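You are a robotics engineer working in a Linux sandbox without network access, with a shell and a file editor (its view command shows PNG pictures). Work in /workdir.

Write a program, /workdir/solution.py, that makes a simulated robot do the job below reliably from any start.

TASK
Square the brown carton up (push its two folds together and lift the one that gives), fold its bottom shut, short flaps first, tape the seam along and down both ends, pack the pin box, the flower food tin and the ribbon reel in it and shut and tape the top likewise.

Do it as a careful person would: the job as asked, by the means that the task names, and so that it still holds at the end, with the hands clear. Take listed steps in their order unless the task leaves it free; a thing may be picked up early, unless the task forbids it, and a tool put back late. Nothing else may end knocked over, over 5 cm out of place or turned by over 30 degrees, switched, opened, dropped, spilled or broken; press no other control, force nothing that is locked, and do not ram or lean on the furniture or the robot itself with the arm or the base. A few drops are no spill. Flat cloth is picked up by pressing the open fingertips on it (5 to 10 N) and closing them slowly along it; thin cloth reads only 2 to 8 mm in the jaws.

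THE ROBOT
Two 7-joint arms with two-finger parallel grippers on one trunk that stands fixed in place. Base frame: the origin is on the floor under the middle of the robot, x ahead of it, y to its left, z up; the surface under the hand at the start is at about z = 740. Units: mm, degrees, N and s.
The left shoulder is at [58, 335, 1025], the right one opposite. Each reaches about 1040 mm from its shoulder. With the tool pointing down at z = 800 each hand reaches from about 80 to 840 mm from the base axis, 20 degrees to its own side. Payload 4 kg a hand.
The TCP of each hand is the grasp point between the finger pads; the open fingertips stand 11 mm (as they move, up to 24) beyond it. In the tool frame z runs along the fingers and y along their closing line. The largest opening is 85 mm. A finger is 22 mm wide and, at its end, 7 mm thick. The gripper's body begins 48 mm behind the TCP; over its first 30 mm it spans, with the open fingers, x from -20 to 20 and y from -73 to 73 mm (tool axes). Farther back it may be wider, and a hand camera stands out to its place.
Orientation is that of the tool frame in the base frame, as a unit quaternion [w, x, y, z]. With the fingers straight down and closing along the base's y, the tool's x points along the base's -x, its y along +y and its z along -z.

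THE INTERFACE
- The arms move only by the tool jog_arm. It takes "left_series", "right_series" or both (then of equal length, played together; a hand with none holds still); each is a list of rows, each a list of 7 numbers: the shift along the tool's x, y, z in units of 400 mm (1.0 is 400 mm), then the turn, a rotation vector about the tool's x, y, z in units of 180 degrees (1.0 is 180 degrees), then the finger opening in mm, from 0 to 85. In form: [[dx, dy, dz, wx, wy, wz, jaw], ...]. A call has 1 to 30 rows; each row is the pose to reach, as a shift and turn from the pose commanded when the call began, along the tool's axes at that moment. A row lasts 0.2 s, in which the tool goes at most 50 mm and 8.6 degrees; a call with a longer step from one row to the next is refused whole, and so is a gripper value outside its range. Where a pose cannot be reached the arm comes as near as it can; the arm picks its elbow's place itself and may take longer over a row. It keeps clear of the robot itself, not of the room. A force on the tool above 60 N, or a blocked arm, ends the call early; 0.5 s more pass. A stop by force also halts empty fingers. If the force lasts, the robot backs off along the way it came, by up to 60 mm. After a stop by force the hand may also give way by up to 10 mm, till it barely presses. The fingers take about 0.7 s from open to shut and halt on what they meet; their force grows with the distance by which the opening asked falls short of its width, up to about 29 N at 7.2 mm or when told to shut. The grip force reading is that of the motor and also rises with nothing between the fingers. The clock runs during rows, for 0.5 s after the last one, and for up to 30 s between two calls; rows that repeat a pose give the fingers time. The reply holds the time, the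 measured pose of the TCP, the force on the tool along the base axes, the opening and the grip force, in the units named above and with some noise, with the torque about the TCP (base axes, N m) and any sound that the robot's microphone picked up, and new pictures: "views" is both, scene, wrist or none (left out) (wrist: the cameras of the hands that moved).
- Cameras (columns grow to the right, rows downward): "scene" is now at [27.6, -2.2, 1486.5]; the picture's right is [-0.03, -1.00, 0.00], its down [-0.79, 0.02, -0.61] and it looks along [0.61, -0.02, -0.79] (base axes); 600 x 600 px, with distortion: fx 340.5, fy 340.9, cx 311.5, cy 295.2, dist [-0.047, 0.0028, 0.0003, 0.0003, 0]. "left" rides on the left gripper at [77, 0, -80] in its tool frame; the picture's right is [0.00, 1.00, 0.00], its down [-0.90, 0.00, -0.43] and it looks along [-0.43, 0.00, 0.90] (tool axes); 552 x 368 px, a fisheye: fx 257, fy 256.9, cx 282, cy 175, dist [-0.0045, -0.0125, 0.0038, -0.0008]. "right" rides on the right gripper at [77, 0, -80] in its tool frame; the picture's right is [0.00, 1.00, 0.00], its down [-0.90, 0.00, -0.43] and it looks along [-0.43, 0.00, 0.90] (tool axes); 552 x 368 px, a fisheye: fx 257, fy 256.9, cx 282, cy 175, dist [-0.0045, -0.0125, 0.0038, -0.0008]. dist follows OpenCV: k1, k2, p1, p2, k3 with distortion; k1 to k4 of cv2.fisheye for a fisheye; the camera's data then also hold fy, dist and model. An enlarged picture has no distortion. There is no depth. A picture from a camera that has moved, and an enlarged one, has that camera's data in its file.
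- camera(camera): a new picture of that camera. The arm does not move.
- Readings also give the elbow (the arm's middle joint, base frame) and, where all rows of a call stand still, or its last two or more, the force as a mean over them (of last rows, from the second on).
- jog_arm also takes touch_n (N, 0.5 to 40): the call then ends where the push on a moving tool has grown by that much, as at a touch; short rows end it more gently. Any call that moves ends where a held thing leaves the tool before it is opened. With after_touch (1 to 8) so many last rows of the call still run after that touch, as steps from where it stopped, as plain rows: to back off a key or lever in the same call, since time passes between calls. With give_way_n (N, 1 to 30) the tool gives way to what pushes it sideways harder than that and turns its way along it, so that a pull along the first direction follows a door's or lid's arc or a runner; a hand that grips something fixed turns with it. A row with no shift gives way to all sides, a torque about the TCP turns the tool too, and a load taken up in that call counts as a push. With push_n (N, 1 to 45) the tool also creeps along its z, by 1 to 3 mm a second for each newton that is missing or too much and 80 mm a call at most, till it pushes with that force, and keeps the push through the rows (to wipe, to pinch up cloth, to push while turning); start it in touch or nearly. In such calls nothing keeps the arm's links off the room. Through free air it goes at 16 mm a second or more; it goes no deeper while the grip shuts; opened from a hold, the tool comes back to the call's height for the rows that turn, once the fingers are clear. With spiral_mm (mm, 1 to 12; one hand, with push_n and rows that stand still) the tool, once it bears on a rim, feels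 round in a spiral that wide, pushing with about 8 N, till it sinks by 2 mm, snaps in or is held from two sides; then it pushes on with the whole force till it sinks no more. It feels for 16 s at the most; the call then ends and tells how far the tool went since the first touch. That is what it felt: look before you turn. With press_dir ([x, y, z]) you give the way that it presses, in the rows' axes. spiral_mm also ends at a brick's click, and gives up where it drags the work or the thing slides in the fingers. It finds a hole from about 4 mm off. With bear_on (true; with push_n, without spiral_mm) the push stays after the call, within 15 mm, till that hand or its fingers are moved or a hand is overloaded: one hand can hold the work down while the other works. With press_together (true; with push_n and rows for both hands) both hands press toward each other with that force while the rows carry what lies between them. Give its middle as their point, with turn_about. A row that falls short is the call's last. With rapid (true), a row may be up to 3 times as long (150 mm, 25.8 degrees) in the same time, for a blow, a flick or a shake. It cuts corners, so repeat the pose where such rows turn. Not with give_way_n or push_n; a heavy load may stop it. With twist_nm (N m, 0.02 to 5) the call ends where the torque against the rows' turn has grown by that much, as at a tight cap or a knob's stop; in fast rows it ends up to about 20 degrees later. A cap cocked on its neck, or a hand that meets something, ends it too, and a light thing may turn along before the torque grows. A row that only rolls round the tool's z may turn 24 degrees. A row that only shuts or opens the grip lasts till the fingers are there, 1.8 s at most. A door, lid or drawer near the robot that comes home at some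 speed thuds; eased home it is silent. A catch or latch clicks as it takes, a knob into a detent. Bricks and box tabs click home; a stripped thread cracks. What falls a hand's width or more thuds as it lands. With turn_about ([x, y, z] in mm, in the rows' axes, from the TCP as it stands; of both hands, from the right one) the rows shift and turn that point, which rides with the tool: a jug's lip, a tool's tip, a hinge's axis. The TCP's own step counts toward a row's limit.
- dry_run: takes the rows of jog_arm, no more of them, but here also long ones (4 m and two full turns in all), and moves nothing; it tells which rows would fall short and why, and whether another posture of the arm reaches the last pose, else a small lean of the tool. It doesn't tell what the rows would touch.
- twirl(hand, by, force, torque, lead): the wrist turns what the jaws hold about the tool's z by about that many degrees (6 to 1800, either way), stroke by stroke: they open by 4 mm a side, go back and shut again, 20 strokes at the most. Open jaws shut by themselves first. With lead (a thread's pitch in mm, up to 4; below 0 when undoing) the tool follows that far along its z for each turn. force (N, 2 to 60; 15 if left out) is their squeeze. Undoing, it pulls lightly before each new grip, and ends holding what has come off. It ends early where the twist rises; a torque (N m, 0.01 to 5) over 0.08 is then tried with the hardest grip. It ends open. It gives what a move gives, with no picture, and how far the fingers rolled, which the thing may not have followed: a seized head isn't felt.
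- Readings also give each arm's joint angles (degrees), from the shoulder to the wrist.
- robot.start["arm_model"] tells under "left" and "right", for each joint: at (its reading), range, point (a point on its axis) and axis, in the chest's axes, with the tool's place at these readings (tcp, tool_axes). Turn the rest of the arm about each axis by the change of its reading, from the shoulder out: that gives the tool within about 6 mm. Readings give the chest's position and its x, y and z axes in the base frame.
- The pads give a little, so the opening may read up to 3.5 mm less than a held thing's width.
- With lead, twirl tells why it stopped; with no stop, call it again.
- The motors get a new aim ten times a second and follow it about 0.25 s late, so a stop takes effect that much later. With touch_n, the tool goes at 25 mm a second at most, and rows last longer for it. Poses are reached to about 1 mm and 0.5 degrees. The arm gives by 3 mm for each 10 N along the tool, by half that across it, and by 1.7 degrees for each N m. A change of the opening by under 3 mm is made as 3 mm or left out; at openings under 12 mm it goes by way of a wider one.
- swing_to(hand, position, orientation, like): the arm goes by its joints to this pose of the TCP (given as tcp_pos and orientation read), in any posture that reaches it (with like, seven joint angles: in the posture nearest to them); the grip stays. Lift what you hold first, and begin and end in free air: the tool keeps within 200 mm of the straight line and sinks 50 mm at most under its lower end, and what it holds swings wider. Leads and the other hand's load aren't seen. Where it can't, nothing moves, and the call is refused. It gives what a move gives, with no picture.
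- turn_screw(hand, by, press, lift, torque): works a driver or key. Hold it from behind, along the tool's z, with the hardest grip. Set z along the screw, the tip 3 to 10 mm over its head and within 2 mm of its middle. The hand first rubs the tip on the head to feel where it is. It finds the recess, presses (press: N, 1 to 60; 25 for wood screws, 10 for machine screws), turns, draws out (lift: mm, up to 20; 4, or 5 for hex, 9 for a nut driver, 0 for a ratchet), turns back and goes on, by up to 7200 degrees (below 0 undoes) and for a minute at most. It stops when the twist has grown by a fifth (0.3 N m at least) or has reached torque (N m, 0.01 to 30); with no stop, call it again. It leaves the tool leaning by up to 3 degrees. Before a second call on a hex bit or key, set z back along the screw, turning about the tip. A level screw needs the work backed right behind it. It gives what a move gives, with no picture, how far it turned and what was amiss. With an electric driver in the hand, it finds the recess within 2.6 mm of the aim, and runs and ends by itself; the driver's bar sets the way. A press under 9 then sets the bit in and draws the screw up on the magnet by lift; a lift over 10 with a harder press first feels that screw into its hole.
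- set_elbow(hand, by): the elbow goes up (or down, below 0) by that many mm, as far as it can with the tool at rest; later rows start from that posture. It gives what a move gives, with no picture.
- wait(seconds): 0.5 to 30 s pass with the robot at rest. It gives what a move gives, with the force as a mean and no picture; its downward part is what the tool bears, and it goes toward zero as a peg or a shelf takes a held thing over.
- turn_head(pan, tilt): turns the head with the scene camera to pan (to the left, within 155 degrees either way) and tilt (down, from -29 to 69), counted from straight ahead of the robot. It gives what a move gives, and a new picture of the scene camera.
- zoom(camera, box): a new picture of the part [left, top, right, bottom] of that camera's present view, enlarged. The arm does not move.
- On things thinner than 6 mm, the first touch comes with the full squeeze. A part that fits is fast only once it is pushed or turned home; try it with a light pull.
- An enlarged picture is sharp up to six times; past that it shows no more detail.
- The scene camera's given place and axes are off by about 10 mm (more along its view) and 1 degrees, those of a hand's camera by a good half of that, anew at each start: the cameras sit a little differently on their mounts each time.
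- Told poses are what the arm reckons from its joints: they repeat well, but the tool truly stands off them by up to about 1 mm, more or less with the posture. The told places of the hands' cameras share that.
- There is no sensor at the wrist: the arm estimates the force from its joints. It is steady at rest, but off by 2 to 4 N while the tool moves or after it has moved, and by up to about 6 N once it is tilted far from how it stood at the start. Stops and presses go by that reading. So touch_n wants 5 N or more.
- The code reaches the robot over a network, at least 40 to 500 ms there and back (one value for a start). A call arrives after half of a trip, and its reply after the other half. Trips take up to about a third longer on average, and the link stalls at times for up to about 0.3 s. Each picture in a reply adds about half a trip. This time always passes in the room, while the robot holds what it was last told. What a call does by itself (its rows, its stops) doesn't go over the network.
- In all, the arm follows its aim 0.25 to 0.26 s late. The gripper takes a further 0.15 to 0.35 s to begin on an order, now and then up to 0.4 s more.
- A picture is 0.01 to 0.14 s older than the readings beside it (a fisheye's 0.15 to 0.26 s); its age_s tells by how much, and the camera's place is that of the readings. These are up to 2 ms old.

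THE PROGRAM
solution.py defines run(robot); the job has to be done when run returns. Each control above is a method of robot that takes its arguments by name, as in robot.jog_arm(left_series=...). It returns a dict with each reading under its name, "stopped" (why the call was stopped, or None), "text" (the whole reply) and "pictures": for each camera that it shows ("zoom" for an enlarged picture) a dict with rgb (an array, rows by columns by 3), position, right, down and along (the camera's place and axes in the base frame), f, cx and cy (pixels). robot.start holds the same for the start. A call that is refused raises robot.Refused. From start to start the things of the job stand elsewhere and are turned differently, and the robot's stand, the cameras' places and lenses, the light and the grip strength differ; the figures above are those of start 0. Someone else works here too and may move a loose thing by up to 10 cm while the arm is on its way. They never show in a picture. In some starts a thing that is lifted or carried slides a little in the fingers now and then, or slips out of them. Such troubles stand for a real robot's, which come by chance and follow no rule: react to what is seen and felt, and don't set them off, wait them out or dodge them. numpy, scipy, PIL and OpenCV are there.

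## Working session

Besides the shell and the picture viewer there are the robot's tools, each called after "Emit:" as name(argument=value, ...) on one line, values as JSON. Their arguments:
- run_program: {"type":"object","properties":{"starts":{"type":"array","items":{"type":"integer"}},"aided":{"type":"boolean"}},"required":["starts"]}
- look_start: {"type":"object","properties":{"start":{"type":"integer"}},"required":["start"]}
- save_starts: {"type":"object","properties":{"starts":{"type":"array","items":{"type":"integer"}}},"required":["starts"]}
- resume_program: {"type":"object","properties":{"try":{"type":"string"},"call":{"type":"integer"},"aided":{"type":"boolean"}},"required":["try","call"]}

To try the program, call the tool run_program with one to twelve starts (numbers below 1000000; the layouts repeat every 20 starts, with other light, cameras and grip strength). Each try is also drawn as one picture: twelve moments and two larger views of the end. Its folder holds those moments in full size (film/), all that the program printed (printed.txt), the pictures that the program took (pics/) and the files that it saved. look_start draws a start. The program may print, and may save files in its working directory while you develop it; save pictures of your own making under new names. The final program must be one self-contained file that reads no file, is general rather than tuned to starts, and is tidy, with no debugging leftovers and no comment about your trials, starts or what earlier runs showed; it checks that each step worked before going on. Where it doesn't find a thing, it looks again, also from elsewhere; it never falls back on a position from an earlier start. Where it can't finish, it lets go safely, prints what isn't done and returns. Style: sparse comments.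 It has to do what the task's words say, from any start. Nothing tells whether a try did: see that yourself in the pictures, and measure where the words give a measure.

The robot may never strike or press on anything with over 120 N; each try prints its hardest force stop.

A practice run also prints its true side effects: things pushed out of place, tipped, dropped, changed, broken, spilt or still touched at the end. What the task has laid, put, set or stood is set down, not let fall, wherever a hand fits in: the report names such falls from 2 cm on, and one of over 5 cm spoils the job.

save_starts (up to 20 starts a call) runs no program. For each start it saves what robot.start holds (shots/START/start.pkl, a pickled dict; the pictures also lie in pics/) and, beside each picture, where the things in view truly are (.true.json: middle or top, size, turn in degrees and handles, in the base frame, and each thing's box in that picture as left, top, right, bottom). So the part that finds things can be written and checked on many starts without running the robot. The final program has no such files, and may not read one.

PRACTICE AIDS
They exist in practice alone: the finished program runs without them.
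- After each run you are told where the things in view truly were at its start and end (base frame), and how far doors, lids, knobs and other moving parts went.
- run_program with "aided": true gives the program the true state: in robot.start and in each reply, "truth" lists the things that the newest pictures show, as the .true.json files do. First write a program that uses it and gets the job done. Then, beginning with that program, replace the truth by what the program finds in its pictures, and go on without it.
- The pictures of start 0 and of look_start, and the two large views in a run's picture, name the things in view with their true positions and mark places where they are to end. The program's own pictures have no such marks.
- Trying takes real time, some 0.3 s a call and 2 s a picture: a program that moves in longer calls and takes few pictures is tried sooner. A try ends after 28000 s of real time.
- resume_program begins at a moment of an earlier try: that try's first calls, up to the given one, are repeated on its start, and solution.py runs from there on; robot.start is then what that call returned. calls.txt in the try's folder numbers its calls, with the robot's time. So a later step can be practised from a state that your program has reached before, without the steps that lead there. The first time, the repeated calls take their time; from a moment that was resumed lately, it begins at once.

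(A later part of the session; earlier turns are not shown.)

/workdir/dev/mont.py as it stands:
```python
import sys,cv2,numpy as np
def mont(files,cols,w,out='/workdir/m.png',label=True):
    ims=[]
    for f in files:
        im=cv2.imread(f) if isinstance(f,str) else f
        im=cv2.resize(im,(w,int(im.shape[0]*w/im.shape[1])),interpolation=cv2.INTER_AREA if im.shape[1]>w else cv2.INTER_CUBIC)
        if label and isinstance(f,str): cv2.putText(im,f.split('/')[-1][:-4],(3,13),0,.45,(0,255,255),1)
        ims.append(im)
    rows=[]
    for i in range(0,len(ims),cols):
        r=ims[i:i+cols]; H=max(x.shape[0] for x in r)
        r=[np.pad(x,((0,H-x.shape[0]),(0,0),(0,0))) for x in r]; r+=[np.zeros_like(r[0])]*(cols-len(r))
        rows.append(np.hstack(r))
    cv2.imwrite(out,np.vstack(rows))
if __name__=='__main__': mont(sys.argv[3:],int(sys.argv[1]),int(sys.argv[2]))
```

```bash
cd /workdir; sed -n 640,909p dev/parts/f_job.py
```

```text
        def hand(height):
            return touching(R, 56, self.on_lid(along, height), Z)

        self.arms.fly({'left': shifted(hand(90), Y * 150)})
        self.arms.move({'left': [hand(90), hand(55)]})
        self.arms.move({'left': [hand(-10.5)]}, step=6, hold=1)

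    def leave_lid(self):
        pose = self.arms.aim['left']
        self.arms.move({'left': [shifted(pose, Z * 45), shifted(pose, Z * 70 + Y * 190)]}, step=25)

    def tape_far_end(self, right):
        """Feel for the far wall by the torque on the hand and roll up it. Returns the roller's station."""
        arms, wall = self.arms, -HALF_U - BOARD - ROLLER_RADIUS
        for torque in (1.1, 1.4):
            self.run_roller((wall - 12, -TAIL, 5), step=10)
            free, along = arms.moment('right') @ right, wall + 5
            for _ in range(5):
                self.run_roller((along, -TAIL, 5))
                missing = torque - (arms.moment('right') @ right - free)
                if missing < 0.1:
                    break
                along += min(4, missing / 0.1)
            arms.heard.clear()
            self.run_roller((along, -30, 5), (along, -14, 2))
            if 'rip' in arms.heard:
                return along
            self.run_roller((wall - 12, -14, 5))
        raise Failed('the tape does not take on the far end')

    def tape_near_end(self):
        """Swing clear round the edge, which would catch the roller, and roll down the near wall under a steady push."""
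        arms, seam, clear = self.arms, self.carton.seam(), HALF_U + BOARD + ROLLER_RADIUS + 9
        self.run_roller((clear - 14, 12, -54), (clear, 0, -66), (clear, -15, -76))
        heights = [-15] * 11 + [*np.linspace(-17, 2 - TAIL, 14)] + [2 - TAIL] * 5
        arms.play({'right': [self.roller_at(clear, height, -76) for height in heights]},
                  push_n=max(1.0, float(6 + arms.force('right') @ seam)),
                  press_dir=(-seam @ arms.aim['right'].R).tolist())
        arms.forget_aims(['right'])

    def lay_tape(self):
        arms, seam = self.arms, self.carton.seam()
        right, end = np.cross(Z, seam), HALF_U + BOARD
        self.run_roller((-end - 35, -TAIL, 5), step=30)
        free = arms.force('right')
        self.hold_lid(25, leaning(-seam, 15, seam))
        along = self.tape_far_end(right)

        height = ROLLER_RADIUS - 3.5
        self.run_roller((along - 2, -3, -8), (along, 5, -12), (along / 2 - 46, height + 1, -15), step=3)
        for along, pitch in ((-88, -18), (-72, -20), (-52, -20), (-15, -24), (22, -30), (58, -38), (90, -46)):
            self.run_roller((along, height, pitch), step=6)
            height += np.clip(((arms.force('right') - free) @ Z - 8) / 4.5, -2, 4)
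            if along == -52:
                self.leave_lid()
        self.hold_lid(-30, leaning(right, 25, -right))

        self.run_roller((end - 3, height, -49))
        self.tape_near_end()

        arms.heard.clear()
        self.run_roller((end + 27, -TAIL, -70), (end + 57, -10, -58), (end + 72, 40, -50), step=9)
        if 'snap' not in arms.heard:
            self.run_roller((end + 80, 120, -45), step=12)
        self.leave_lid()

    def shows_tape(self, picture, stations):
        """Whether the card along this line differs from that on both sides of it as tape does."""
        right = np.cross(Z, self.carton.seam())
        line = np.array([self.on_lid(*station) for station in stations])
        middle, *flanks = (np.log(np.median(picture.sample(picture.rgb, np.array([
            line + right * offset for offset in offsets])), (0, 1)))
            for offsets in ((-12, -6, 6, 12), (36, 40, 44), (-36, -40, -44)))
        return min(norm(middle - flank) for flank in flanks) > 0.07

    def is_taped(self, end):
        carton = self.carton
        carton.folds[end] = [90] * 4
        carton.reshape()
        picture = self.locate(carton)
        lines = [[(along, 0) for along in range(start, start + 60, 5)] for start in (-95, -30, 35)]
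        lines.append([(HALF_U + BOARD, -depth) for depth in range(30, 42, 2)])
        shut = min(self.measure_folds(picture, end, (0, 2), (47, 90))) == 90
        return shut and all(self.shows_tape(picture, line) for line in lines)

    def ready_gun(self):
        for _ in range(3):
            self.right_gun()
            self.locate(self.carton)
            self.arms.shift({'right': Z * 140})
            self.arms.fly({'right': self.roller_at(-145, 95, 5)})
            if -26 < self.measure_gun() < -4:
                return
        raise Failed('the tape gun does not hang straight')

    def tape(self, end):
        if end not in self.taped:
            self.take_gun()
            self.ready_gun()
            self.lay_tape()
            self.taped.add(end)
            self.arms.shift({'right': Z * 60 - Y * 170})
        elif 'right' in self.put_back:
            self.take_gun()
        if 'right' in self.put_back:
            self.set_down('right')
        self.stand_by(left=90)
        if not self.is_taped(end):
            self.taped.remove(end)
            raise Failed('the tape does not cover the seam')

    # ---- packing

    def pick(self, thing):
        """Take a thing with the left hand. Returns the hand's lean."""
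        arms, stowing = self.arms, self.goods[thing]

        def grasp():
            return best_grasp(thing, stowing, self.around(thing))

        for other in self.goods:
            if thing.symmetry and not (other.symmetry or other.packed) and clearance(grasp()[0], other.posts()) < -2:
                self.set_aside(other)
        self.approach(thing, lambda: {'left': shifted(grasp()[0], Z * 100)})
        pose, lean = grasp()
        arms.fly({'left': shifted(pose, Z * 55)})
        if arms.move({'left': [pose]}, step=5, touch_n=10):
            raise Failed(f'the fingers met the {thing.name}')
        if abs(arms.grip('left', 0) - stowing.width) > 6:
            raise Failed(f'the {thing.name} is not in the fingers')
        arms.carrying.add('left')
        self.put_back['left'] = thing, thing.place, shifted(pose, Z)
        arms.shift({'left': Z * 55}, step=12)
        return lean

    def carry(self, thing, goal):
        """Keep a thing low over the table as far as there is room, and only then rise to the goal's height."""
        start, posts = self.arms.aim['left'], self.around(thing)
        beside = goal._replace(p=at_height(goal.p + Y * 170, start.p[2]))
        way = [swept('left', start, beside, share) for share in np.linspace(0, 1, 31)[1:]]
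        if way := list(takewhile(lambda pose: clearance(pose, posts) > 20, way)):
            self.arms.fly({'left': way[-1]})
        low = self.arms.aim['left']
        self.arms.move({'left': [low._replace(p=at_height(low.p + (goal.p - low.p) * 0.1, goal.p[2]))]}, step=30)

    def note_packed(self):
        """Look into the open carton with the left hand's camera."""
        carton, picture = self.carton, self.eyes.look_from('left')
        floor = np.stack(np.meshgrid(np.arange(-92, 93, 3.), np.arange(-62, 63, 3.), 0), -1)[:, :, 0]
        floor = floor @ frame(Z, carton.seam()).T + at_height(carton.middle(), TABLE + 35)
        for thing in self.goods:
            thing.packed |= picture.sample(picture.mask(thing.colour), floor).mean() > 0.025

    def inside(self, stowing, lean, station, lift, jaw=0):
        """The left hand holding a thing so high over the carton's floor."""
        away = -self.carton.seam()
        point = at_height(self.carton.middle(), TABLE + 2 * BOARD + 0.5 + GRASP_HEIGHT + lift) + away * station
        return holding(point, away * stowing.facing, lean, 0, jaw)

    def pack(self, thing):
        arms, stowing = self.arms, self.goods[thing]
        if thing.packed:
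            return
        self.face(180)
        self.park()
        inside = partial(self.inside, stowing, self.pick(thing))

        def lift():
            return arms.pose('left').p[2] - inside(0, 0).p[2]

        def gets_down(station):
            arms.move({'left': [inside(station, min(160, lift() + 8))]}, step=15)
            return not arms.move({'left': [inside(station, 12)]}, step=5, touch_n=12) or lift() < 20

        self.carry(thing, inside(stowing.lower, 195))
        self.locate(self.carton)
        arms.fly({'left': inside(stowing.lower, 195)})
        if any(gets_down(stowing.lower + aside) for aside in (0, -7, 7, 0)):
            arms.move({'left': [inside(stowing.slide, 12)]}, step=3, touch_n=9)
            arms.shift({'left': -Z * (lift() + 1.5)}, step=3, touch_n=7)
        elif lift() > 50:
            arms.move({'left': [inside(stowing.lower, 195)]}, step=15)
            raise Failed(f'the {thing.name} does not go in')
        arms.carrying.discard('left')
        arms.grip('left', stowing.width + 7)
        arms.shift({'left': Z * 45}, step=8)
        arms.move({'left': [inside(stowing.lower, 200, stowing.width + 7)]}, step=15)
        self.note_packed()
        self.stand_by()
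        if not thing.packed:
            raise Failed(f'the {thing.name} is not in the carton')

    # ---- the whole

    def let_go(self):
        """Take the hands away upward and put back whatever they carry."""
        arms = self.arms
        arms.forget_aims()
        for hand in SIDE:
            if hand not in arms.carrying and arms.grip(hand, arms.aim[hand].jaw) > arms.aim[hand].jaw + 1.5:
                arms.grip(hand, min(85, arms.pose(hand).jaw + 12))
        with suppress(OutOfReach):
            arms.move({hand: [shifted(pose, -pose.R[:, 2] * 12), shifted(pose, Z * max(20, 1060 - pose.p[2]))]
                       for hand, pose in arms.aim.items()}, step=20)
        with suppress(OutOfReach):
            arms.shift({hand: Y * side * max(0, 250 - side * (arms.aim[hand].p[1] + 130))
                        for hand, side in SIDE.items()})
        for hand in list(arms.carrying):
            self.set_down(hand)
        self.park()

    def take_stock(self):
        """Find everything anew. A loose thing may be hidden, which only matters once it is wanted."""
        carton, picture = self.carton, self.eyes.overview()

        def find_again(thing):
            try:
                self.locate(thing)
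            except Failed:
                self.find(thing, picture)

        if not carton.squared:
            self.measure_skew()
        find_again(carton)
        if carton.place.R[2, 1] > 0.9 and not any(carton.folds[TOP]):
            self.arms.fly({'left': holding(at_height(carton.middle(), TABLE + 230), X, -12, 0, 85)})
            self.note_packed()
            self.park()
        for thing in self.loose():
            with suppress(Failed):
                if thing is self.gun:
                    self.find(thing, picture)
                else:
                    find_again(thing)

    def attempt(self, name, step, *arguments):
        for tries in range(TRIES):
            try:
                if tries:
                    self.let_go()
                if tries and self.edge:
                    self.take_stock()
                step(*arguments)
                return True
            except self.troubles as trouble:
                print(f'Trying to {name}: {trouble}')
        return False

    def steps(self):
        def shut(end, name):
            return [(f'fold the short {name} flaps', self.fold_short, end),
                    (f'fold the long {name} flaps', self.fold_long, end), (f'tape the {name}', self.tape, end)]

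        return [('calibrate the camera', self.calibrate), ('find the things', self.survey),
                ('square the carton up', self.square), ('stand it bottom up', self.turn_up, BOTTOM),
                *shut(BOTTOM, 'bottom'), ('turn it over', self.turn_up, TOP),
                *[(f'pack the {thing.name}', self.pack, thing) for thing in self.goods],
                *shut(TOP, 'top'), ('take the hands away', self.park)]


def run(robot):
    job = Job(robot)
    steps = job.steps()
    while steps and job.attempt(*steps[0]):
        steps.pop(0)
    if steps:
        job.attempt('let go', job.let_go)
        print('Not done:', '; '.join(step[0] for step in steps))
    else:
        print('Done: the carton is packed and taped shut.')
```

```bash
cd /workdir; cat dev/parts/a_base.py dev/parts/b_models.py
```

```text
"""Square a flat carton up, tape its bottom, pack three things in it and tape its top."""
import re
from collections import namedtuple
from contextlib import suppress
from functools import partial
from itertools import product, takewhile

import cv2
import numpy as np
from scipy import ndimage
from scipy.optimize import least_squares
from scipy.spatial.transform import Rotation

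X, Y, Z = np.eye(3)
TABLE = 740.0
SIDE = {'left': 1, 'right': -1}

Pose = namedtuple('Pose', 'p R jaw')
Place = namedtuple('Place', 'p R')
Stowing = namedtuple('Stowing', 'width lower slide facing leans')


class Failed(Exception):
    """A step did not have the result that it should have."""


class OutOfReach(Failed):
    pass


# ---------------------------------------------------------------- geometry

def vec(*values):
    return np.array(values, float)


def cos(degrees):
    return np.cos(np.radians(degrees))


def sin(degrees):
    return np.sin(np.radians(degrees))


def norm(v):
    return np.linalg.norm(v, axis=-1)


def unit(v):
    return v / norm(v)[..., None]


def at_height(p, z):
    return vec(p[0], p[1], z)


def heading(v):
    return np.degrees(np.arctan2(v[1], v[0]))


def direction(yaw):
    return vec(cos(yaw), sin(yaw), 0)


def wrap(degrees, middle=0):
    return (degrees - middle + 180) % 360 + middle - 180


def toward(v, way):
    """v or its opposite, whichever points more along way."""
    return v if v @ way >= 0 else -v


def turned(rotvec):
    return Rotation.from_rotvec(rotvec).as_matrix()


def rot(axis, degrees):
    return turned(unit(axis) * np.radians(degrees))


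def rotvec(R):
    return Rotation.from_matrix(R).as_rotvec()


def frame(z, x):
    z = unit(z)
    x = unit(x - z * (x @ z))
    return np.column_stack([x, np.cross(z, x), z])


def down(yaw):
    return frame(-Z, -direction(yaw))


def leaning(way, degrees, camera):
    """Fingers down but tipped toward way, with the hand's camera on the given side."""
    return frame(way * sin(degrees) - Z * cos(degrees), camera)


def tip_length(jaw):
    return np.sqrt(57.15 ** 2 - (jaw / 2 - 5) ** 2) - 32.1 - 0.6 * (1 - jaw / 85)


def touching(R, jaw, point, normal):
    """The pose in which the fingertips just touch a face at this point."""
    half = 11 * abs(normal @ R[:, 0]) + (jaw / 2 + 7) * abs(normal @ R[:, 1])
    return Pose(point + normal * half - R[:, 2] * tip_length(jaw), R, jaw)


def shifted(pose, by):
    return pose._replace(p=pose.p + by)


# ---------------------------------------------------------------- shapes

PLAIN, CARD, TAPE, RED, BLUE, GREEN, DARK, WHITE = range(8)


class Prism:
    """A convex outline drawn out along z. A model is a list of these."""

    def __init__(self, colour, outline, low, high, origin=np.zeros(3), axes=np.eye(3)):
        self.colour = colour
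        a, b = (origin + np.c_[outline, np.full(len(outline), z)] @ axes.T for z in (low, high))
        after = np.roll(np.arange(len(a)), -1)
        self.edges = [*zip(a, a[after]), *zip(b, b[after]), *zip(a, b)]
        sides = unit(np.cross(a[after] - a, axes[:, 2]))
        sides *= np.sign(sides[0] @ (a[0] - a.mean(0)))
        self.normals = np.vstack([sides, -axes[:, 2], axes[:, 2]])
        self.offsets = (self.normals * np.vstack([a, a[0], b[0]])).sum(1)


def rectangle(x0, x1, y0, y1):
    return [(x0, y0), (x1, y0), (x1, y1), (x0, y1)]


def circle(radius, x=0, y=0):
    return [(x + radius * cos(a), y + radius * sin(a)) for a in range(0, 360, 15)]


def link(a, b, radius):
    along = heading(np.subtract(b, a))
    return [(end[0] + radius * cos(along + turn + k), end[1] + radius * sin(along + turn + k))
            for end, turn in ((b, 0), (a, 180)) for k in (-90, -45, 0, 45, 90)]


# The carton's axes: u along its seams, h from bottom to top, d across; the origin is its middle.
HALF_U, HALF_D, BOARD, FLAP = 100, 70, 3.5, 71
HINGE = {'short': 47, 'long': 51}
BOTTOM, TOP = -1, 1


def carton_model(skew, folds):
    """skew is 90 when it is square; folds holds four flap angles for either end."""
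    rise = 2 * HALF_D * vec(cos(skew), 0, sin(skew))
    left, right = vec(-HALF_U, 0, -HALF_D), vec(HALF_U, 0, -HALF_D)
    corners = [left, right, right + rise, left + rise]
    model = []
    for i, kind in enumerate(('long', 'short') * 2):
        a, b = corners[i], corners[(i + 1) % 4]
        along, half = unit(b - a), norm(b - a) / 2
        out = np.cross(Y, along)
        middle = (a + b + out * BOARD) / 2
        wall = rectangle(-half, half, -HINGE[kind], HINGE[kind])
        model.append(Prism(CARD, wall, -BOARD / 2, BOARD / 2, middle, np.c_[along, Y, out]))
        for end in (BOTTOM, TOP):
            way = end * Y * cos(folds[end][i]) - out * sin(folds[end][i])
            model.append(Prism(CARD, rectangle(BOARD - half, half - BOARD, 0, FLAP), -BOARD / 2, BOARD / 2,
                               middle + end * Y * HINGE[kind], np.c_[along, way, np.cross(along, way)]))
    return model


# The gun's axes: x from handle to nose, z along its roll, upward as it lies on its side plate.
ROLLER, ROLLER_RADIUS = vec(141.5, -50.5, 0), 12
GUN_GRIP, HANDLE_END, HUB, GUN_HEIGHT = vec(-48, -17, -1), vec(-116, -17, 0), vec(36.5, 8, 0), 29
GUN = [Prism(RED, rectangle(-151, -25, -27, -8), -16, 15),
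       Prism(TAPE, circle(54.5, *HUB[:2]), -24, 24),
       Prism(RED, circle(37.5, *HUB[:2]), -24, 24.5),
       Prism(PLAIN, circle(ROLLER_RADIUS, *ROLLER[:2]), -25, 25)]

CALIBRATION_JAW = 58
FINGERS = [Prism(colour, np.array(outline) * (1, side), -half, half, axes=np.c_[Z, Y, -X])
           for side in (1, -1) for colour, half, outline in (
               (DARK, 18, link((-77.7, 61.8), (-30.4, 54.6), 5.7)),
               (DARK, 19, link((-75.6, 13.1), (-24, 36.1), 6)),
               (DARK, 13, [(-36, 48.4), (-24.4, 52.5), (-21, 42.9), (-33.6, 39.8)]),
               (DARK, 7, rectangle(-30, 13, 36, 42.5)),
               (PLAIN, 11, rectangle(-18.6, 19.7, 28.5, 36)),
               (DARK, 15, [(-77, 0), (-77, 40), (-49.6, 18), (-47.5, 15), (-47.5, 0)]))]


class Thing:
    """Something on the table. discs are (x, y, radius, height) in its own axes and cover it."""
    least_score = 0.8

    def __init__(self, name, colour, model, height, discs, symmetry):
        self.name, self.colour, self.model, self.symmetry = name, colour, model, symmetry
        self.height, self.discs = height, np.array(discs, float)
        self.place = Place(vec(0, 0, TABLE + height / 2), np.eye(3))
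        self.packed = False

    def middle(self):
        return self.place.p

    def radius(self):
        return (norm(self.discs[:, :2]) + self.discs[:, 2]).max()

    def rests(self):
        """The ways in which it may lie on the table."""
        return [self.place]

    def posts(self):
        """Upright cylinders (x, y, radius, top) that the hands have to keep clear of."""
        feet = self.place.p + self.discs[:, :2] @ self.place.R[:, :2].T
        return np.c_[feet[:, :2], self.discs[:, 2], TABLE + self.discs[:, 3]]


class Carton(Thing):
    least_score = 0.55

    def __init__(self):
        super().__init__('carton', CARD, None, 2 * (HALF_D + BOARD), [], 180)
        self.skew, self.squared, self.folds = 2, False, {BOTTOM: [0] * 4, TOP: [0] * 4}
        self.reshape()

    def reshape(self):
        self.model = carton_model(self.skew, self.folds)

    def middle(self):
        return self.place.p + self.place.R @ vec(cos(self.skew), 0, sin(self.skew) - 1) * HALF_D

    def radius(self):
        return 165 + 45 * cos(self.skew)

    def posts(self):
        marks = np.vstack([np.linspace(a, b, 12) for prism in self.model for a, b in prism.edges[:4]])
        marks = self.place.p + marks @ self.place.R.T
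        return np.c_[marks[:, :2], np.full(len(marks), 6), marks[:, 2] + BOARD]

    def extent(self, way):
        """How far the squared carton reaches from its middle in this direction."""
        u, h, d = way @ self.place.R
        ends = BOARD / 2 if min(self.folds[TOP if h > 0 else BOTTOM]) > 80 else FLAP - 0.5
        return abs(u) * (HALF_U + BOARD) + abs(h) * (HINGE['long'] + ends) + abs(d) * (HALF_D + BOARD)

    def rests(self):
        if not self.squared:
            return [self.place]
        turns = [rot(Z, yaw) @ R for R in (np.eye(3), rot(Y, 90)) for yaw in (0, 180)] + [rot(X, 90), rot(X, -90)]
        return [Place(at_height(self.place.p, TABLE + self.extent(-self.place.R @ R[2])), R) for R in turns]

    def seam(self):
        """The way along the seam toward the robot."""
        return toward(self.place.R[:, 0], -X)


class Gun(Thing):
    least_score = 0.7

    def __init__(self):
        plate = [(137, -57), (143, -49), (126, -26), (77, 12), (-37, 23), (-42, -33), (101, -46)]
        discs = [(36, 8, 55, 58), (105, -35, 28, 54), (141, -50, 14, 55), (-15, 5, 30, 4)]
        discs += [(x, -17, 13, 45) for x in range(-142, -20, 15)]
        super().__init__('tape gun', RED, GUN + [Prism(PLAIN, plate, -29, -27)], 2 * GUN_HEIGHT, discs, 360)

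    def rests(self):
        """On its side plate, on its other side, and on edge either way up."""
        return [Place(Z * (TABLE + height), rot(Y, pitch) @ rot(X, roll))
                for height, pitch, roll in ((GUN_HEIGHT, 0, 0), (27, -4, 180), (49, -21, -90), (45, -7, 90))]


def leaflet():
    sheet = Prism(WHITE, rectangle(-210, 210, 0, 282), -1, 0, -Z * 132, frame(Z * sin(20) - X * cos(20), -Y))
    discs = [(x, y, 10, 3 * x + 15) for x in (10, 35, 60, 85) for y in range(-200, 201, 20)]
    return Thing('leaflet', WHITE, [sheet], 264, discs, 360)


def goods():
    """Each thing to pack, its width in the jaws, and how it goes in.

    It is lowered and then slid along the seam, to stations counted from the carton's middle away from the
    robot. The hand's camera faces the same way (1) or back (-1), and the wrist leans toward it.
    """
    box = [Prism(BLUE, rectangle(-40, 40, -25, 25), -14, 14)]
    reel = [Prism(RED, circle(26.5), -15, 15)]
    tin = [Prism(GREEN, circle(24.5), -20, 20), Prism(PLAIN, circle(25.7), 10, 19.5)]
    halves = [(x, 0, 32, 28) for x in (-17, 17)]
    return {Thing('pin box', BLUE, box, 28, halves, 180): Stowing(50, -50, -59, 1, (15, 22)),
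            Thing('ribbon reel', RED, reel, 30, [(0, 0, 27, 30)], 0): Stowing(54, 64, 72, -1, (22, 28)),
            Thing('flower food tin', GREEN, tin, 40, [(0, 0, 26, 40)], 0): Stowing(52, 12, 12, 1, (-12, -25))}


TABLE_EDGE = [Prism(CARD, rectangle(0, 2, -400, 400), -30, 0)]


def gaps(points, posts):
    """Distance from each point to each post."""
    aside = norm(points[..., None, :2] - posts[:, :2]) - posts[:, 2]
    return np.hypot(np.maximum(aside, 0), np.maximum(points[..., None, 2] - posts[:, 3], 0))


def clearance(pose, posts):
    half = pose.jaw / 2
    balls = np.array([ball for s in (1, -1) for ball in (
        (0, s * (half + 5), 12, 11), (0, s * (half + 7), -8, 11), (0, s * (half + 22), -30, 15),
        (0, s * 56, -72, 17), (55, s * 25, -143, 27))] + [
        (79, 0, -92, 23), (-35, 0, -98, 22), (0, 0, -90, 40), (0, 0, -160, 47), (0, 0, -235, 47), (0, 0, -310, 50)])
    return (gaps(pose.p + balls[:, :3] @ pose.R.T, posts) - balls[:, 3:]).min()


def stretch(hand, pose):
    """The share of the arm's length that the pose takes."""
    return norm(pose.p - pose.R[:, 2] * 310 - vec(58, SIDE[hand] * 335, 1025)) / 725
```

```bash
cd /workdir; cat dev/parts/d_arms.py dev/parts/e_plan.py
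```

```text
# ---------------------------------------------------------------- moving the arms

def between(a, b, share):
    return Pose(a.p + (b.p - a.p) * share, a.R @ turned(rotvec(a.R.T @ b.R) * share), a.jaw + (b.jaw - a.jaw) * share)


def tilt_and_yaw(hand, R):
    """The yaw is counted within the range of that hand's last joint."""
    axis = np.cross(R[:, 2], Z)
    tilt = axis * np.arccos(np.clip(-R[2, 2], -1, 1)) / max(norm(axis), 1e-9)
    return tilt, wrap(heading(-turned(-tilt) @ R[:, 0]), SIDE[hand] * 145)


def swept(hand, a, b, share):
    """Part of the way from a to b, with the hand turning the way round that its wrist allows."""
    (tilt0, yaw0), (tilt1, yaw1) = tilt_and_yaw(hand, a.R), tilt_and_yaw(hand, b.R)
    R = turned(tilt0 + (tilt1 - tilt0) * share) @ down(yaw0 + (yaw1 - yaw0) * share)
    return Pose(a.p + (b.p - a.p) * share, R, b.jaw)


class Arms:
    """Takes the hands through poses in the base frame. Ways are given as {hand: [poses]}."""

    def __init__(self, robot):
        self.robot, self.reply = robot, robot.start
        self.aim = {hand: self.pose(hand)._replace(jaw=85) for hand in SIDE}
        self.carrying = set()
        self.heard = []

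    def pose(self, hand):
        R = Rotation.from_quat(np.roll(self.reply[hand + '_orientation'], -1)).as_matrix()
        return Pose(np.array(self.reply[hand + '_tcp_pos']), R, self.reply[hand + '_gripper_width'])

    def force(self, hand):
        return np.array(self.reply[hand + '_contact_force'])

    def moment(self, hand):
        return np.array(self.reply[hand + '_moment'])

    def forget_aims(self, hands=SIDE):
        self.aim.update({hand: self.pose(hand)._replace(jaw=self.aim[hand].jaw) for hand in hands})

    def miss(self, hand):
        """How far the hand is from its aim, in mm and degrees."""
        aim, pose = self.aim[hand], self.pose(hand)
        return vec(norm(aim.p - pose.p), np.degrees(norm(rotvec(aim.R.T @ pose.R))))

    def row(self, hand, pose):
        aim = self.aim[hand]
        return [*map(float, (pose.p - aim.p) @ aim.R / 400), *map(float, rotvec(aim.R.T @ pose.R) / np.pi),
                float(np.clip(pose.jaw, 0, 85))]

    def play(self, rows, **options):
        """Returns True if a touch ended it."""
        while True:
            count = min(30, *map(len, rows.values()))
            self.reply = self.robot.jog_arm(**options, **{
                hand + '_series': [self.row(hand, pose) for pose in poses[:count]] for hand, poses in rows.items()})
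            text, stopped = self.reply['text'], self.reply['stopped']
            self.heard += re.findall(r'\w+', ' '.join(re.findall(r'heard: (.*)', text)))
            if stopped and (row := re.search(r'row (\d+)', stopped)):
                count = min(count, int(row[1]))
            self.aim.update({hand: poses[count - 1] for hand, poses in rows.items()})
            short = any((self.miss(hand) > (20, 10)).any() for hand in rows)
            if stopped or 'out of reach' in text:
                self.forget_aims()
            if stopped and 'left the tool' in stopped:
                if lost := {hand for hand in self.carrying if f'{hand} hand' in stopped}:
                    self.carrying -= lost
                    raise Failed('it slipped out of the fingers')
                rows = {hand: [between(self.aim[hand], poses[count - 1], 0.5)] + poses[count - 1:]
                        for hand, poses in rows.items()}
                continue
            if stopped and 'touch_n' in options and 'as was asked' in stopped:
                return True
            if stopped:
                raise Failed(stopped)
            if 'out of reach' in text and short:
                raise OutOfReach('a pose is out of reach')
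            rows = {hand: poses[count:] for hand, poses in rows.items()}
            if not all(rows.values()):
                return False
            if 'out of reach' in text:
                rows = {hand: [between(self.aim[hand], poses[0], k) for k in (1 / 3, 2 / 3)] + poses
                        for hand, poses in rows.items()}

    def move(self, ways, step=40, turn=8, hold=0, **options):
        """Straight from pose to pose, at most step mm and turn degrees a row; hold rows let the force settle."""
        rows = {hand: [self.aim[hand]] for hand in ways}
        for i in range(max(map(len, ways.values()))):
            legs = {hand: (rows[hand][-1], way[min(i, len(way) - 1)]) for hand, way in ways.items()}
            count = max(int(max(norm(b.p - a.p) / step, np.degrees(norm(rotvec(a.R.T @ b.R))) / turn) * 0.999) + 1
                        for a, b in legs.values())
            for hand, (a, b) in legs.items():
                rows[hand] += [between(a, b, k / count) for k in range(1, count + 1)]
        return self.play({hand: poses[1:] + poses[-1:] * hold for hand, poses in rows.items()}, **options)

    def together(self, stages, **options):
        """stages is a list of {hand: pose}."""
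        return self.move({hand: [stage[hand] for stage in stages] for hand in stages[0]}, **options)

    def fly(self, goals, **options):
        """Through free air, where an empty hand also shows whether a stop has put its aim out."""
        count = 1
        for hand, goal in goals.items():
            start = self.aim[hand]
            (tilt0, yaw0), (tilt1, yaw1) = tilt_and_yaw(hand, start.R), tilt_and_yaw(hand, goal.R)
            turn = np.hypot(np.degrees(norm(tilt1 - tilt0)), yaw1 - yaw0)
            count = max(count, int(max(norm(goal.p - start.p) / 45, turn / 7.6)) + 1)
        self.move({hand: [swept(hand, self.aim[hand], goal, k / count) for k in range(1, count + 1)]
                   for hand, goal in goals.items()}, step=48, turn=8.3, **options)
        if astray := [hand for hand in goals if hand not in self.carrying and (self.miss(hand) > (2, 1)).any()]:
            self.move({hand: [self.aim[hand]] for hand in astray}, hold=2)
            self.forget_aims(astray)

    def flipped(self, hand):
        """Whether the wrist is bent the wrong way, in which it soon runs into its joints' ends."""
        return self.reply[hand + '_joint angles'][5] < 0

    def swing(self, goals):
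        """By the joints, into a posture with the elbow out and the wrist in the middle of its range."""
        for hand, goal in goals.items():
            orientation = np.roll(Rotation.from_matrix(goal.R).as_quat(), 1)
            self.reply = self.robot.swing_to(hand=hand, position=goal.p.tolist(), orientation=orientation.tolist(),
                                             like=[-40, 14, -35, 92, 8, 78, 5])
        self.forget_aims()

    def shift(self, shifts, **options):
        return self.move({hand: [shifted(self.aim[hand], by)] for hand, by in shifts.items()}, **options)

    def grip(self, hand, jaw):
        self.play({hand: [self.aim[hand]._replace(jaw=jaw)]})
        return self.pose(hand).jaw


# ---------------------------------------------------------------- planning

FLAT_HALF = vec(HALF_U + HALF_D, HINGE['long'] + FLAP)
HANDS_HALF = vec(HALF_U + HALF_D + 62, 70)
GRASP_HEIGHT = 20


def excess(value, low, high):
    return np.maximum(0, np.maximum(low - value, value - high))


def overlap(x, y, yaw, half, posts):
    """How deep the posts stand in a rectangle at each of these places; below 0, how far off they are."""
    c, s, deepest = cos(yaw), sin(yaw), -np.inf
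    for post in posts:
        dx, dy = post[0] - x, post[1] - y
        u, h = abs(dx * c + dy * s) - half[0], abs(dy * c - dx * s) - half[1]
        distance = np.hypot(np.maximum(u, 0), np.maximum(h, 0)) + np.minimum(np.maximum(u, h), 0)
        deepest = np.maximum(deepest, post[2] - distance)
    return deepest


def drag_route(start, fixed, movable, edge):
    """Places (x, y, yaw) by which the flat carton gets to lie across the robot with room at both folds.

    fixed is the posts that must not be touched, movable those of each thing that could be set aside.
    The route holds only the start if the carton lies well enough.
    """
    cell, origin = vec(12, 12, 5), np.array((18, 20, 36))
    x, y, yaw = np.meshgrid(*[at + size * np.arange(-k, k) for at, size, k in zip(start, cell, origin)], indexing='ij')
    flat, hands = (overlap(x, y, yaw, half, fixed) for half in (FLAT_HALF, HANDS_HALF))
    final = (8 * excess(wrap(yaw, -90), -96, -84) + 2 * excess(x, max(470, edge + 110), 590) + excess(y, -215, -70)
             + 1.5 * np.maximum(np.maximum(flat, hands) + 15, 0) + 10 * np.maximum(np.maximum(flat, hands), 0))
    toll = 0.5 * np.maximum(flat + 8, 0) + 0.3 * excess(x, edge + 85, 720)
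    for posts in movable:
        flat, hands = (overlap(x, y, yaw, half, posts) for half in (FLAT_HALF, HANDS_HALF))
        final += 30 * ramp(np.maximum(flat, hands), -12, 0)
        toll += 2 * ramp(flat, 0, 10)
    toll[[0, -1]] = toll[:, [0, -1]] = 1e6
    steps = np.stack(np.meshgrid(*[(-1, 0, 1)] * 3, indexing='ij'), -1)
    cost = final
    for _ in range(60):
        cost = np.minimum(final, toll + ndimage.grey_erosion(cost, structure=-norm(steps), mode='wrap'))
    route = [origin]
    while cost[tuple(route[-1] % cost.shape)] < final[tuple(route[-1] % cost.shape)] and len(route) < 70:
        options = [(cost[tuple((route[-1] + step) % cost.shape)] + norm(step), tuple(step))
                   for step in steps.reshape(-1, 3) if step.any()]
        route.append(route[-1] + min(options)[1])
    if final[tuple(origin)] - final[tuple(route[-1] % cost.shape)] < 45:
        route = route[:1]
    return start + (route - origin) * cell


def hindrance(route, posts):
    """How deep the posts stand in the flat carton's way or where the hands need room at its folds."""
    return max(overlap(*route.T, FLAT_HALF, posts).max() - 12, overlap(*route[-1:].T, HANDS_HALF, posts).max())


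def free_spot(thing, route, posts, edge):
    """The shift to the nearest place that is clear of other things and of the flat carton's route, if it has one."""
    options = []
    for x, y in product(np.arange(edge + 50, 680, 15), np.arange(60, 275, 15)):
        shift = at_height((x, y), thing.place.p[2]) - thing.place.p
        moved = thing.posts() + (*shift[:2], 0, 0)
        room = (gaps(moved[:, :3] * (1, 1, 0), posts).min(1) - moved[:, 2]).min()
        in_the_way = 0 if route is None else max(0, hindrance(route, moved) + 25)
        options.append((norm(shift) + 8 * in_the_way + 4 * max(0, 50 - room), shift))
    return min(options, key=lambda option: option[0])[1]


def work_spot(posts, edge, foot):
    """Where the carton can be turned and taped: clear of the table's edge, the leaflet and loose things."""
    spots = np.stack(np.meshgrid(np.arange(470, 590, 5.), np.arange(-190, -85, 5.), TABLE), -1).reshape(-1, 3)
    cost = (3 * excess(spots[:, 0], edge + 116, foot - 209) + 0.15 * norm(spots - vec(510, -135, TABLE))
            + np.maximum(0, 175 - gaps(spots, posts).min(1)))
    return spots[cost.argmin()]


def holding(middle, camera, lean, roll, jaw):
    """The left hand's pose with this point between the pads."""
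    R = rot(camera, roll) @ leaning(-camera, lean, camera)
    return Pose(middle - R[:, 2] * 8, R, jaw)


def best_grasp(thing, stowing, posts):
    """The pose in which to take a thing, and its lean."""
    yaws = heading(thing.place.R[:, 0]) + np.arange(0, 360, thing.symmetry or 15)
    options = []
    for yaw, lean, roll, play in product(yaws, stowing.leans, (0, -10, 10), (22, 13)):
        height = TABLE + GRASP_HEIGHT + 32 * abs(sin(roll))
        pose = holding(at_height(thing.place.p, height), direction(yaw), lean, roll, stowing.width + play)
        wrist = tilt_and_yaw('left', pose.R)[1]
        room = min(clearance(shifted(pose, Z * lift), posts) for lift in (0, 40))
        cost = (1.5 * abs(roll) + 0.3 * abs(lean) - play + np.interp(room, (-50, 0, 14), (600, 28, 0))
                + 2 * excess(wrist, 0, 280) + 0.03 * abs(wrist - 90 * (1 + stowing.facing))
                + 2000 * excess(stretch('left', shifted(pose, Z * 60)), 0.42, 0.95))
        options.append((cost, pose, lean))
    return min(options, key=lambda option: option[0])[1:]
```

```bash
cd /workdir; cat dev/parts/c_vision.py; cat /tmp/t.py; grep -n "" runs/067_start63/calls.txt | awk '$0 ~ / 3[5-9][0-9]\.[0-9]/' | head -40
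```

```text
# ---------------------------------------------------------------- finding things in pictures

def cast(model, eye, rays):
    """Depth, face normal and colour of what each ray meets first."""
    depth, normal, colour = np.full(len(rays), 1e6), np.zeros_like(rays), np.full(len(rays), PLAIN)
    for prism in model:
        slope = rays @ prism.normals.T + 1e-12
        reach = (prism.offsets - prism.normals @ eye) / slope
        enter = np.where(slope < 0, reach, -np.inf)
        near = enter.max(1)
        hit = (near < np.where(slope > 0, reach, np.inf).min(1)) & (near < depth)
        depth[hit], normal[hit], colour[hit] = near[hit], prism.normals[enter.argmax(1)[hit]], prism.colour
    return depth, normal, colour


def visible_edges(model, eye, spacing):
    """Points on the edges that show from eye, the way across each, and the colours on both sides."""
    a, b = np.array([edge for prism in model for edge in prism.edges]).transpose(1, 0, 2)
    counts = np.maximum(1, norm(b - a) / spacing).astype(int)
    share = np.concatenate([(np.arange(n) + 0.5) / n for n in counts])
    along = np.repeat(b - a, counts, 0)
    points = np.repeat(a, counts, 0) + along * share[:, None]
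    across = unit(np.cross(along, points - eye))
    (d1, n1, c1), (d2, n2, c2) = (cast(model, eye, unit(points + across * k - eye)) for k in (0.6, -0.6))
    differ = (c1 != c2) | (abs(d1 - d2) > 12) | ((n1 * n2).sum(1) < 0.9)
    keep = differ & (abs(np.minimum(d1, d2) - norm(points - eye)) < 3.5)
    return points[keep], across[keep], c1[keep], c2[keep]


def ramp(value, none, full):
    return np.clip((value - none) / (full - none), 0, 1)


def blurred(image, sigma):
    return cv2.GaussianBlur(image, (0, 0), sigma)


def gradient(image):
    return np.stack([cv2.Sobel(image, -1, 1, 0), cv2.Sobel(image, -1, 0, 1)], -1) / 8


class Picture:
    """An enlarged picture. white is the table's colour; mount corrects the camera's given pose."""

    def __init__(self, shot, white=None, mount=np.zeros(6)):
        axes = np.column_stack([shot['right'], shot['down'], shot['along']])
        self.eye = np.array(shot['position']) + axes @ mount[:3]
        self.axes = axes @ turned(np.radians(mount[3:]))
        self.f, self.centre = shot['f'], vec(shot['cx'], shot['cy'])
        rgb = blurred(shot['rgb'].astype(np.float32), 0.8) + 2
        self.rgb = rgb / np.float32(np.median(rgb) if white is None else white)
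        self.fields = {}

    def project(self, points):
        local = (points - self.eye) @ self.axes
        return self.centre + self.f * local[..., :2] / local[..., 2:]

    def sample(self, image, points):
        """The image's values at rows of points."""
        return cv2.remap(image, self.project(points).astype(np.float32), None, cv2.INTER_LINEAR)

    def mask(self, colour):
        r, g, b = self.rgb.transpose(2, 0, 1)
        light = (r + g + b) / 3
        warm, purple = (r - b) / (3 * light), (r - 2 * g + b) / (3 * light)
        ramps = {CARD: ((warm, .06, .13), (purple, .18, .1)),
                 TAPE: ((warm, .24, .32), (purple, .18, .1)),
                 RED: ((purple, .1, .22),),
                 BLUE: ((warm, -.1, -.2),),
                 GREEN: ((purple, -.1, -.22),),
                 DARK: ((light, .62, .45),),
                 WHITE: ((light, 1.1, 1.4),)}[colour]
        return np.prod([ramp(*arguments) for arguments in ramps], 0)

    def field(self, colour, sigma):
        """The slope of a colour's mask or, for PLAIN, the doubled direction of any edge."""
        key = colour, sigma
        if key not in self.fields:
            if colour != PLAIN:
                self.fields[key] = gradient(blurred(self.mask(colour), sigma)) * (2.5 * sigma)
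            else:
                slope = gradient(np.log(self.rgb))
                gx, gy = slope[..., 0], slope[..., 1]
                scale = blurred((gx * gx + gy * gy).sum(2), 3) + 0.02 ** 2
                doubled = np.dstack([(gx * gx - gy * gy).sum(2), (2 * gx * gy).sum(2)]) / scale[..., None]
                self.fields[key] = blurred(doubled, sigma) * (0.4 * sigma)
        return self.fields[key]

    def agreement(self, model, place, blur):
        """Points on the model's edges, and a function that tells how well they match the picture at some shifts."""
        points, across, outer, inner = visible_edges(model, (self.eye - place.p) @ place.R, max(3, 2 * blur - 2))
        points, across = points @ place.R.T + place.p, across @ place.R.T
        nx, ny = unit(self.project(points + across) - self.project(points)).T
        sigma = 1.2 * 1.15 ** max(0, round(np.log(blur * self.f / norm(place.p - self.eye) / 1.2) / np.log(1.15)))
        weights = {PLAIN: np.c_[nx * nx - ny * ny, 2 * nx * ny] / len(points)}
        borders = max(1, np.sum(outer != inner))
        for colour in {*outer, *inner} - {PLAIN}:
            sign = (outer == colour) * 1.0 - (inner == colour)
            weights[colour] = np.c_[nx, ny] * sign[:, None] * min(1, blur / 3) / borders

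        def match(marks, shifts=np.zeros((1, 3))):
            marks, shifts = (np.float32(v @ self.axes).T for v in (marks - self.eye, shifts))
            x, y, z = np.ascontiguousarray(marks)[:, None] + np.ascontiguousarray(shifts)[..., None]
            pixels = [k / z * np.float32(self.f) + np.float32(centre) for k, centre in zip((x, y), self.centre)]
            return sum(cv2.remap(self.field(colour, sigma), *pixels, cv2.INTER_LINEAR).reshape(len(z), -1)
                       @ np.float32(weight).ravel() for colour, weight in weights.items())
        return points, match

    def score(self, model, place):
        points, match = self.agreement(model, place, 2)
        return match(points)[0]

    def fit(self, model, place, reach, turn, plane=np.eye(3), finest=0.3):
        """Slide and turn the model in a plane, coarse to fine, till its edges lie on the picture's."""
        step = np.clip(reach / 6, 2, 9)
        while step > finest:
            points, match = self.agreement(model, place, step * 0.8)
            middle = points.mean(0)
            notch = np.degrees(step / norm(points - middle).max())
            shifts = step * np.arange(-(reach // step), reach // step + 1)
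            shifts = np.dstack(np.meshgrid(shifts, shifts)).reshape(-1, 2) @ plane[:, :2].T
            options = []
            for degrees in notch * np.arange(-(turn // notch), turn // notch + 1):
                R = rot(plane[:, 2], degrees)
                scores = match((points - middle) @ R.T + middle, shifts)
                options.append((scores.max(), R, shifts[scores.argmax()]))
            _, R, shift = max(options, key=lambda option: option[0])
            place = Place(middle + R @ (place.p - middle) + shift, R @ place.R)
            reach, turn, step = step * 1.25, min(turn, notch * 1.25), step / 2.5
        return place

    def best(self, model, places):
        return max(places, key=lambda place: self.score(model, place))

    def search(self, thing, rest):
        """The likeliest place of a thing anywhere in the picture, lying as it does at rest."""
        offset, radius = rest.R @ thing.place.R.T @ (thing.place.p - thing.middle()), thing.radius()
        grid = np.meshgrid(np.arange(280, 900, 5.), np.arange(-750, 450, 5.), rest.p[2] - offset[2])
        grid = np.stack(grid, -1)[:, :, 0]
        mask = self.sample(self.mask(thing.colour), grid)
        size = radius / 15 if thing.colour == CARD else 4
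        blobs = blurred(mask, size) - blurred(mask, 2 * size)
        peaks = np.flatnonzero(blobs == ndimage.maximum_filter(blobs, 15))
        places = []
        for seed in grid.reshape(-1, 3)[peaks[np.argsort(-blobs.flat[peaks])[:4 if thing.colour == CARD else 6]]]:
            for yaw in range(0, max(thing.symmetry, 1), 60):
                start = Place(seed + rot(Z, yaw) @ offset, rot(Z, yaw) @ rest.R)
                places.append(self.fit(thing.model, start, min(radius * 0.7, 110), min(thing.symmetry, 33), finest=2))
        return self.fit(thing.model, self.best(thing.model, places), 8, min(thing.symmetry, 4))


class Eyes:
    def __init__(self, robot):
        self.robot = robot
        self.scene = robot.turn_head(pan=-10, tilt=50)['pictures']['scene']
        self.white, self.mount = None, np.zeros(6)

    def shot(self, centre, radius):
        view = centre - self.scene['position']
        depth = view @ self.scene['along']
        size = self.scene['rgb'].shape[0]
        half = np.clip(self.scene['f'] * radius * norm(view) / depth ** 2, size / 12, size / 2)
        middle = vec(self.scene['cx'], self.scene['cy'])
        middle += self.scene['f'] * vec(view @ self.scene['right'], view @ self.scene['down']) / depth
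        corner = np.clip(middle - half, 0, size - 2 * half).astype(int)
        box = [*corner.tolist(), *(corner + int(2 * half)).tolist()]
        return self.robot.zoom(camera='scene', box=box)['pictures']['zoom']

    def look(self, centre, radius):
        return Picture(self.shot(centre, radius), self.white, self.mount)

    def look_from(self, hand):
        return Picture(self.robot.zoom(camera=hand, box=[112, 5, 452, 345])['pictures']['zoom'], self.white)

    def overview(self):
        """The whole work place; the commonest colour on the table sets the white."""
        shot = self.shot(vec(560, -130, TABLE + 60), 480)
        grid = np.stack(np.meshgrid(np.arange(430, 720, 4.), np.arange(-620, 260, 4.), TABLE), -1)[:, :, 0]
        picture = Picture(shot, 1, self.mount)
        colours = picture.sample(picture.rgb, grid).reshape(-1, 3)
        colours = colours[colours.all(1)]
        tints = colours / colours.sum(1, keepdims=True)
        near = np.ones(len(tints), bool)
        for spread in (0.05, 0.03, 0.02):
            near = norm(tints - np.median(tints[near], 0)) < spread
        self.white = np.median(colours[near], 0)
        return Picture(shot, self.white, self.mount)

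    def calibrate(self, views):
        """Correct the scene camera's pose by pictures of the fingers at known poses. Returns the misfit in mm."""
        for reach, turn in ((50, 4), (12, 2), (4, 1)):
            marks = []
            for shot, poses in views:
                picture = Picture(shot, None, self.mount)
                for pose in poses:
                    seen = picture.fit(FINGERS, Place(pose.p, pose.R), reach, turn, frame(pose.p - picture.eye, Y))
                    ray = unit(seen.p - 35 * seen.R[:, 2] - picture.eye) @ picture.axes
                    marks.append((ray, pose.p - 35 * pose.R[:, 2]))
            rays, points = map(np.array, zip(*marks))
            axes = np.column_stack([self.scene[key] for key in ('right', 'down', 'along')])

            def misfit(mount):
                local = ((points - self.scene['position']) @ axes - mount[:3]) @ turned(np.radians(mount[3:]))
                return np.cross(local, rays)

            self.mount = least_squares(lambda mount: np.r_[misfit(mount).ravel(), mount / (25, 25, 40, 2, 2, 2)],
                                       self.mount, loss='soft_l1').x
        return np.sort(norm(misfit(self.mount)))[-2]


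import sys,pickle,time,glob; sys.path.insert(0,'/workdir/dev')
from vis import *
from mont import mont
g=Gun()
for r in g.rests():
    pts=np.vstack([np.array(p.edges).reshape(-1,3) for p in g.model]); w=r.p+pts@r.R.T; print('low',(w[:,2].min()-TABLE).round(1),'ends',(w[w[:,0]<-100,2].min()-TABLE).round(1),(w[w[:,0]>0,2].min()-TABLE).round(1),'top',(w[:,2].max()-TABLE).round(1))
ims=[]
for run,n in (('067_start63',34),('067_start63',46),('066_start76',30),('067_start63',4)):
    st=pickle.load(open(glob.glob('/workdir/runs/%s/step_06*'%run)[0],'rb'))
    d=pickle.load(open('/workdir/runs/%s/z%02d.pkl'%(run,n),'rb')); s=d['shot']; s['rgb']=cv2.imdecode(s['rgb'],1)
    p=Picture(s,st['eyes']['white'],st['eyes']['mount']); t=d['truth'].get('red tape gun'); print(run,n,t and (t['centre'],t['yaw'],t['tilt']))
    pl=[p.search(g,r) for r in g.rests()]
    for q in pl: print('  ',round(p.score(g.model,q),2),q.p.round(),round(heading(q.R[:,0])))
    ims.append(draw(s,p,[(g.model,p.best(g.model,pl))]))
mont(ims[:3],3,480)
139:139 352.1 s jog_arm
140:140 354.4 s jog_arm
141:141 356.6 s jog_arm
142:142 358.3 s jog_arm
143:143 359.2 s jog_arm
144:144 361.3 s jog_arm
145:145 364.9 s jog_arm
146:146 370.1 s jog_arm
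147:147 370.3 s zoom
148:148 370.7 s zoom
149:149 383.6 s jog_arm
150:150 383.8 s zoom
151:151 386.1 s jog_arm
```

```bash
cd /workdir; for r in runs/06[3-7]_start*; do s=${r##*start}; e=$(grep -h "  edge" $r/log.txt 2>/dev/null | head -1 | cut -c1-60); [ -n "$e" ] && echo "$((s%20)) $e"; done | sort -n | awk '!a[$1]++'; grep -n "35[0-9]\.[0-9]\]\|36[0-9]\.[0-9]\]" runs/067_start63/moves.txt | cut -c1-260
```

```text
0   edge 312 leaflet [793.6 -95.6 872. ] white [134.1 132.1 12
2   edge 311 leaflet [ 744.1 -222.8  872. ] white [126.1 127.2
3   edge 361 leaflet [ 791.9 -210.4  872. ] white [118.2 121.3
6   edge 310 leaflet [741.1  73.7 872. ] white [131.1 132.  13
7   edge 311 leaflet [ 695.  -131.8  872. ] white [117.8 115.7
8   edge 361 leaflet [ 795.5 -261.   872. ] white [121.8 124.3
10   edge 311 leaflet [787.8 -67.9 872. ] white [158.4 157.6 16
12   edge 312 leaflet [763.9 -85.4 872. ] white [137.4 139.7 14
13   edge 311 leaflet [718.7 -82.6 872. ] white [134.6 140.  15
14   edge 311 leaflet [782.9 -36.8 872. ] white [112.6 117.3 12
15   edge 311 leaflet [741.8 -30.4 872. ] white [116.2 116.2 11
16   edge 312 leaflet [688.8 -30.3 872. ] white [115.5 118.2 12
17   edge 362 leaflet [ 831.7 -130.6  872. ] white [125.1 128. 
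18   edge 361 leaflet [797.  -65.4 872. ] white [139.7 138.  13
19   edge 362 leaflet [ 809.8 -208.9  872. ] white [142.3 141.8
103:[352.1] right_gun:1368>fly:634 | l9 [521 -159 1043] F[1.4 1.5 1.1] M[-4 22 -38] w0.0 q[-10 63 -82 85 31 30 37]
104:[354.4] ready_gun:1486>right_gun:1369 | l4 [522 -289 973] F[-0.8 0.2 0. ] M[-2 11 -2] w0.0 q[9 69 -72 73 34 24 36]
105:[356.6] ready_gun:1486>right_gun:1370 | r18 [500 -341 1055] F[0.4 -2.3 1.4] M[-44 -1 -1] w0.0 q[-59 42 -30 98 -51 81 -48] !! heard: thud // stopped in row 9 (right hand): the held thing left the tool; the commanded pose is now the measured one
106:[358.3] let_go:1598>grip:656 | l1 [522 -289 973] F[0.5 0.5 0.3] M[-12 5 -17] w0.0 q[9 69 -72 73 34 24 36]
107:[359.2] let_go:1598>grip:656 | r1 [500 -341 1055] F[0.1 -2.3 1.5] M[-46 -1 -6] w0.0 q[-59 42 -30 99 -51 81 -48]
108:[361.3] attempt:1638>let_go:1601 | l6 [521 -289 1060] F[0.4 1.2 1. ] M[-10 17 -14] w0.0 q[10 63 -74 67 30 32 34] | r6 [500 -341 1075] F[-1.2 0. 1. ] M[-39 -26 -43] w0.0 q[-59 40 -31 98 -52 83 -50]
109:[364.9] attempt:1638>let_go:1604 | l11 [521 118 1059] F[0. 0.4 1.3] M[0 9 -12] w0.0 q[-47 70 -98 94 25 53 54] | r11 [500 -380 1075] F[-2.1 0.8 0.4] M[-31 -6 -53] w0.0 q[-61 42 -29 92 -50 88 -52]
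```

```bash
cd /workdir; python3 /tmp/t.py
```

```text
low 0.0 ends 13.0 0.0 top 54.0
low 1.5 ends 1.5 2.5 top 65.9
low 0.4 ends 2.4 0.4 top 158.8
low -0.2 ends -0.2 0.2 top 111.5
067_start63 34 ([493.0, -316.0, 789.0], -179.0, 90)
   0.24 [435. 152. 769.] -169
   0.32 [ 509. -327.  767.] -164
   0.62 [ 493. -317.  789.] -179
   0.35 [ 490. -315.  785.] -179
067_start63 46 ([493.0, -316.0, 789.0], -179.0, 90)
   0.25 [435. 152. 769.] -168
   0.31 [ 508. -327.  767.] -164
   0.62 [ 493. -317.  789.] -179
   0.35 [ 490. -315.  785.] -179
066_start76 30 ([516.0, -379.0, 769.0], 16.0, 0)
   1.15 [ 517. -379.  769.] 16
   0.59 [ 529. -414.  767.] 18
   0.35 [ 514. -383.  789.] 24
   0.35 [ 584. -341.  785.] -123
067_start63 4 ([676.0, -522.0, 769.0], -1.0, 0)
   1.16 [ 678. -522.  769.] -1
   0.4 [ 682. -525.  767.] 31
   0.38 [ 660. -512.  789.] 13
   0.32 [ 744. -495.  785.] -131
```

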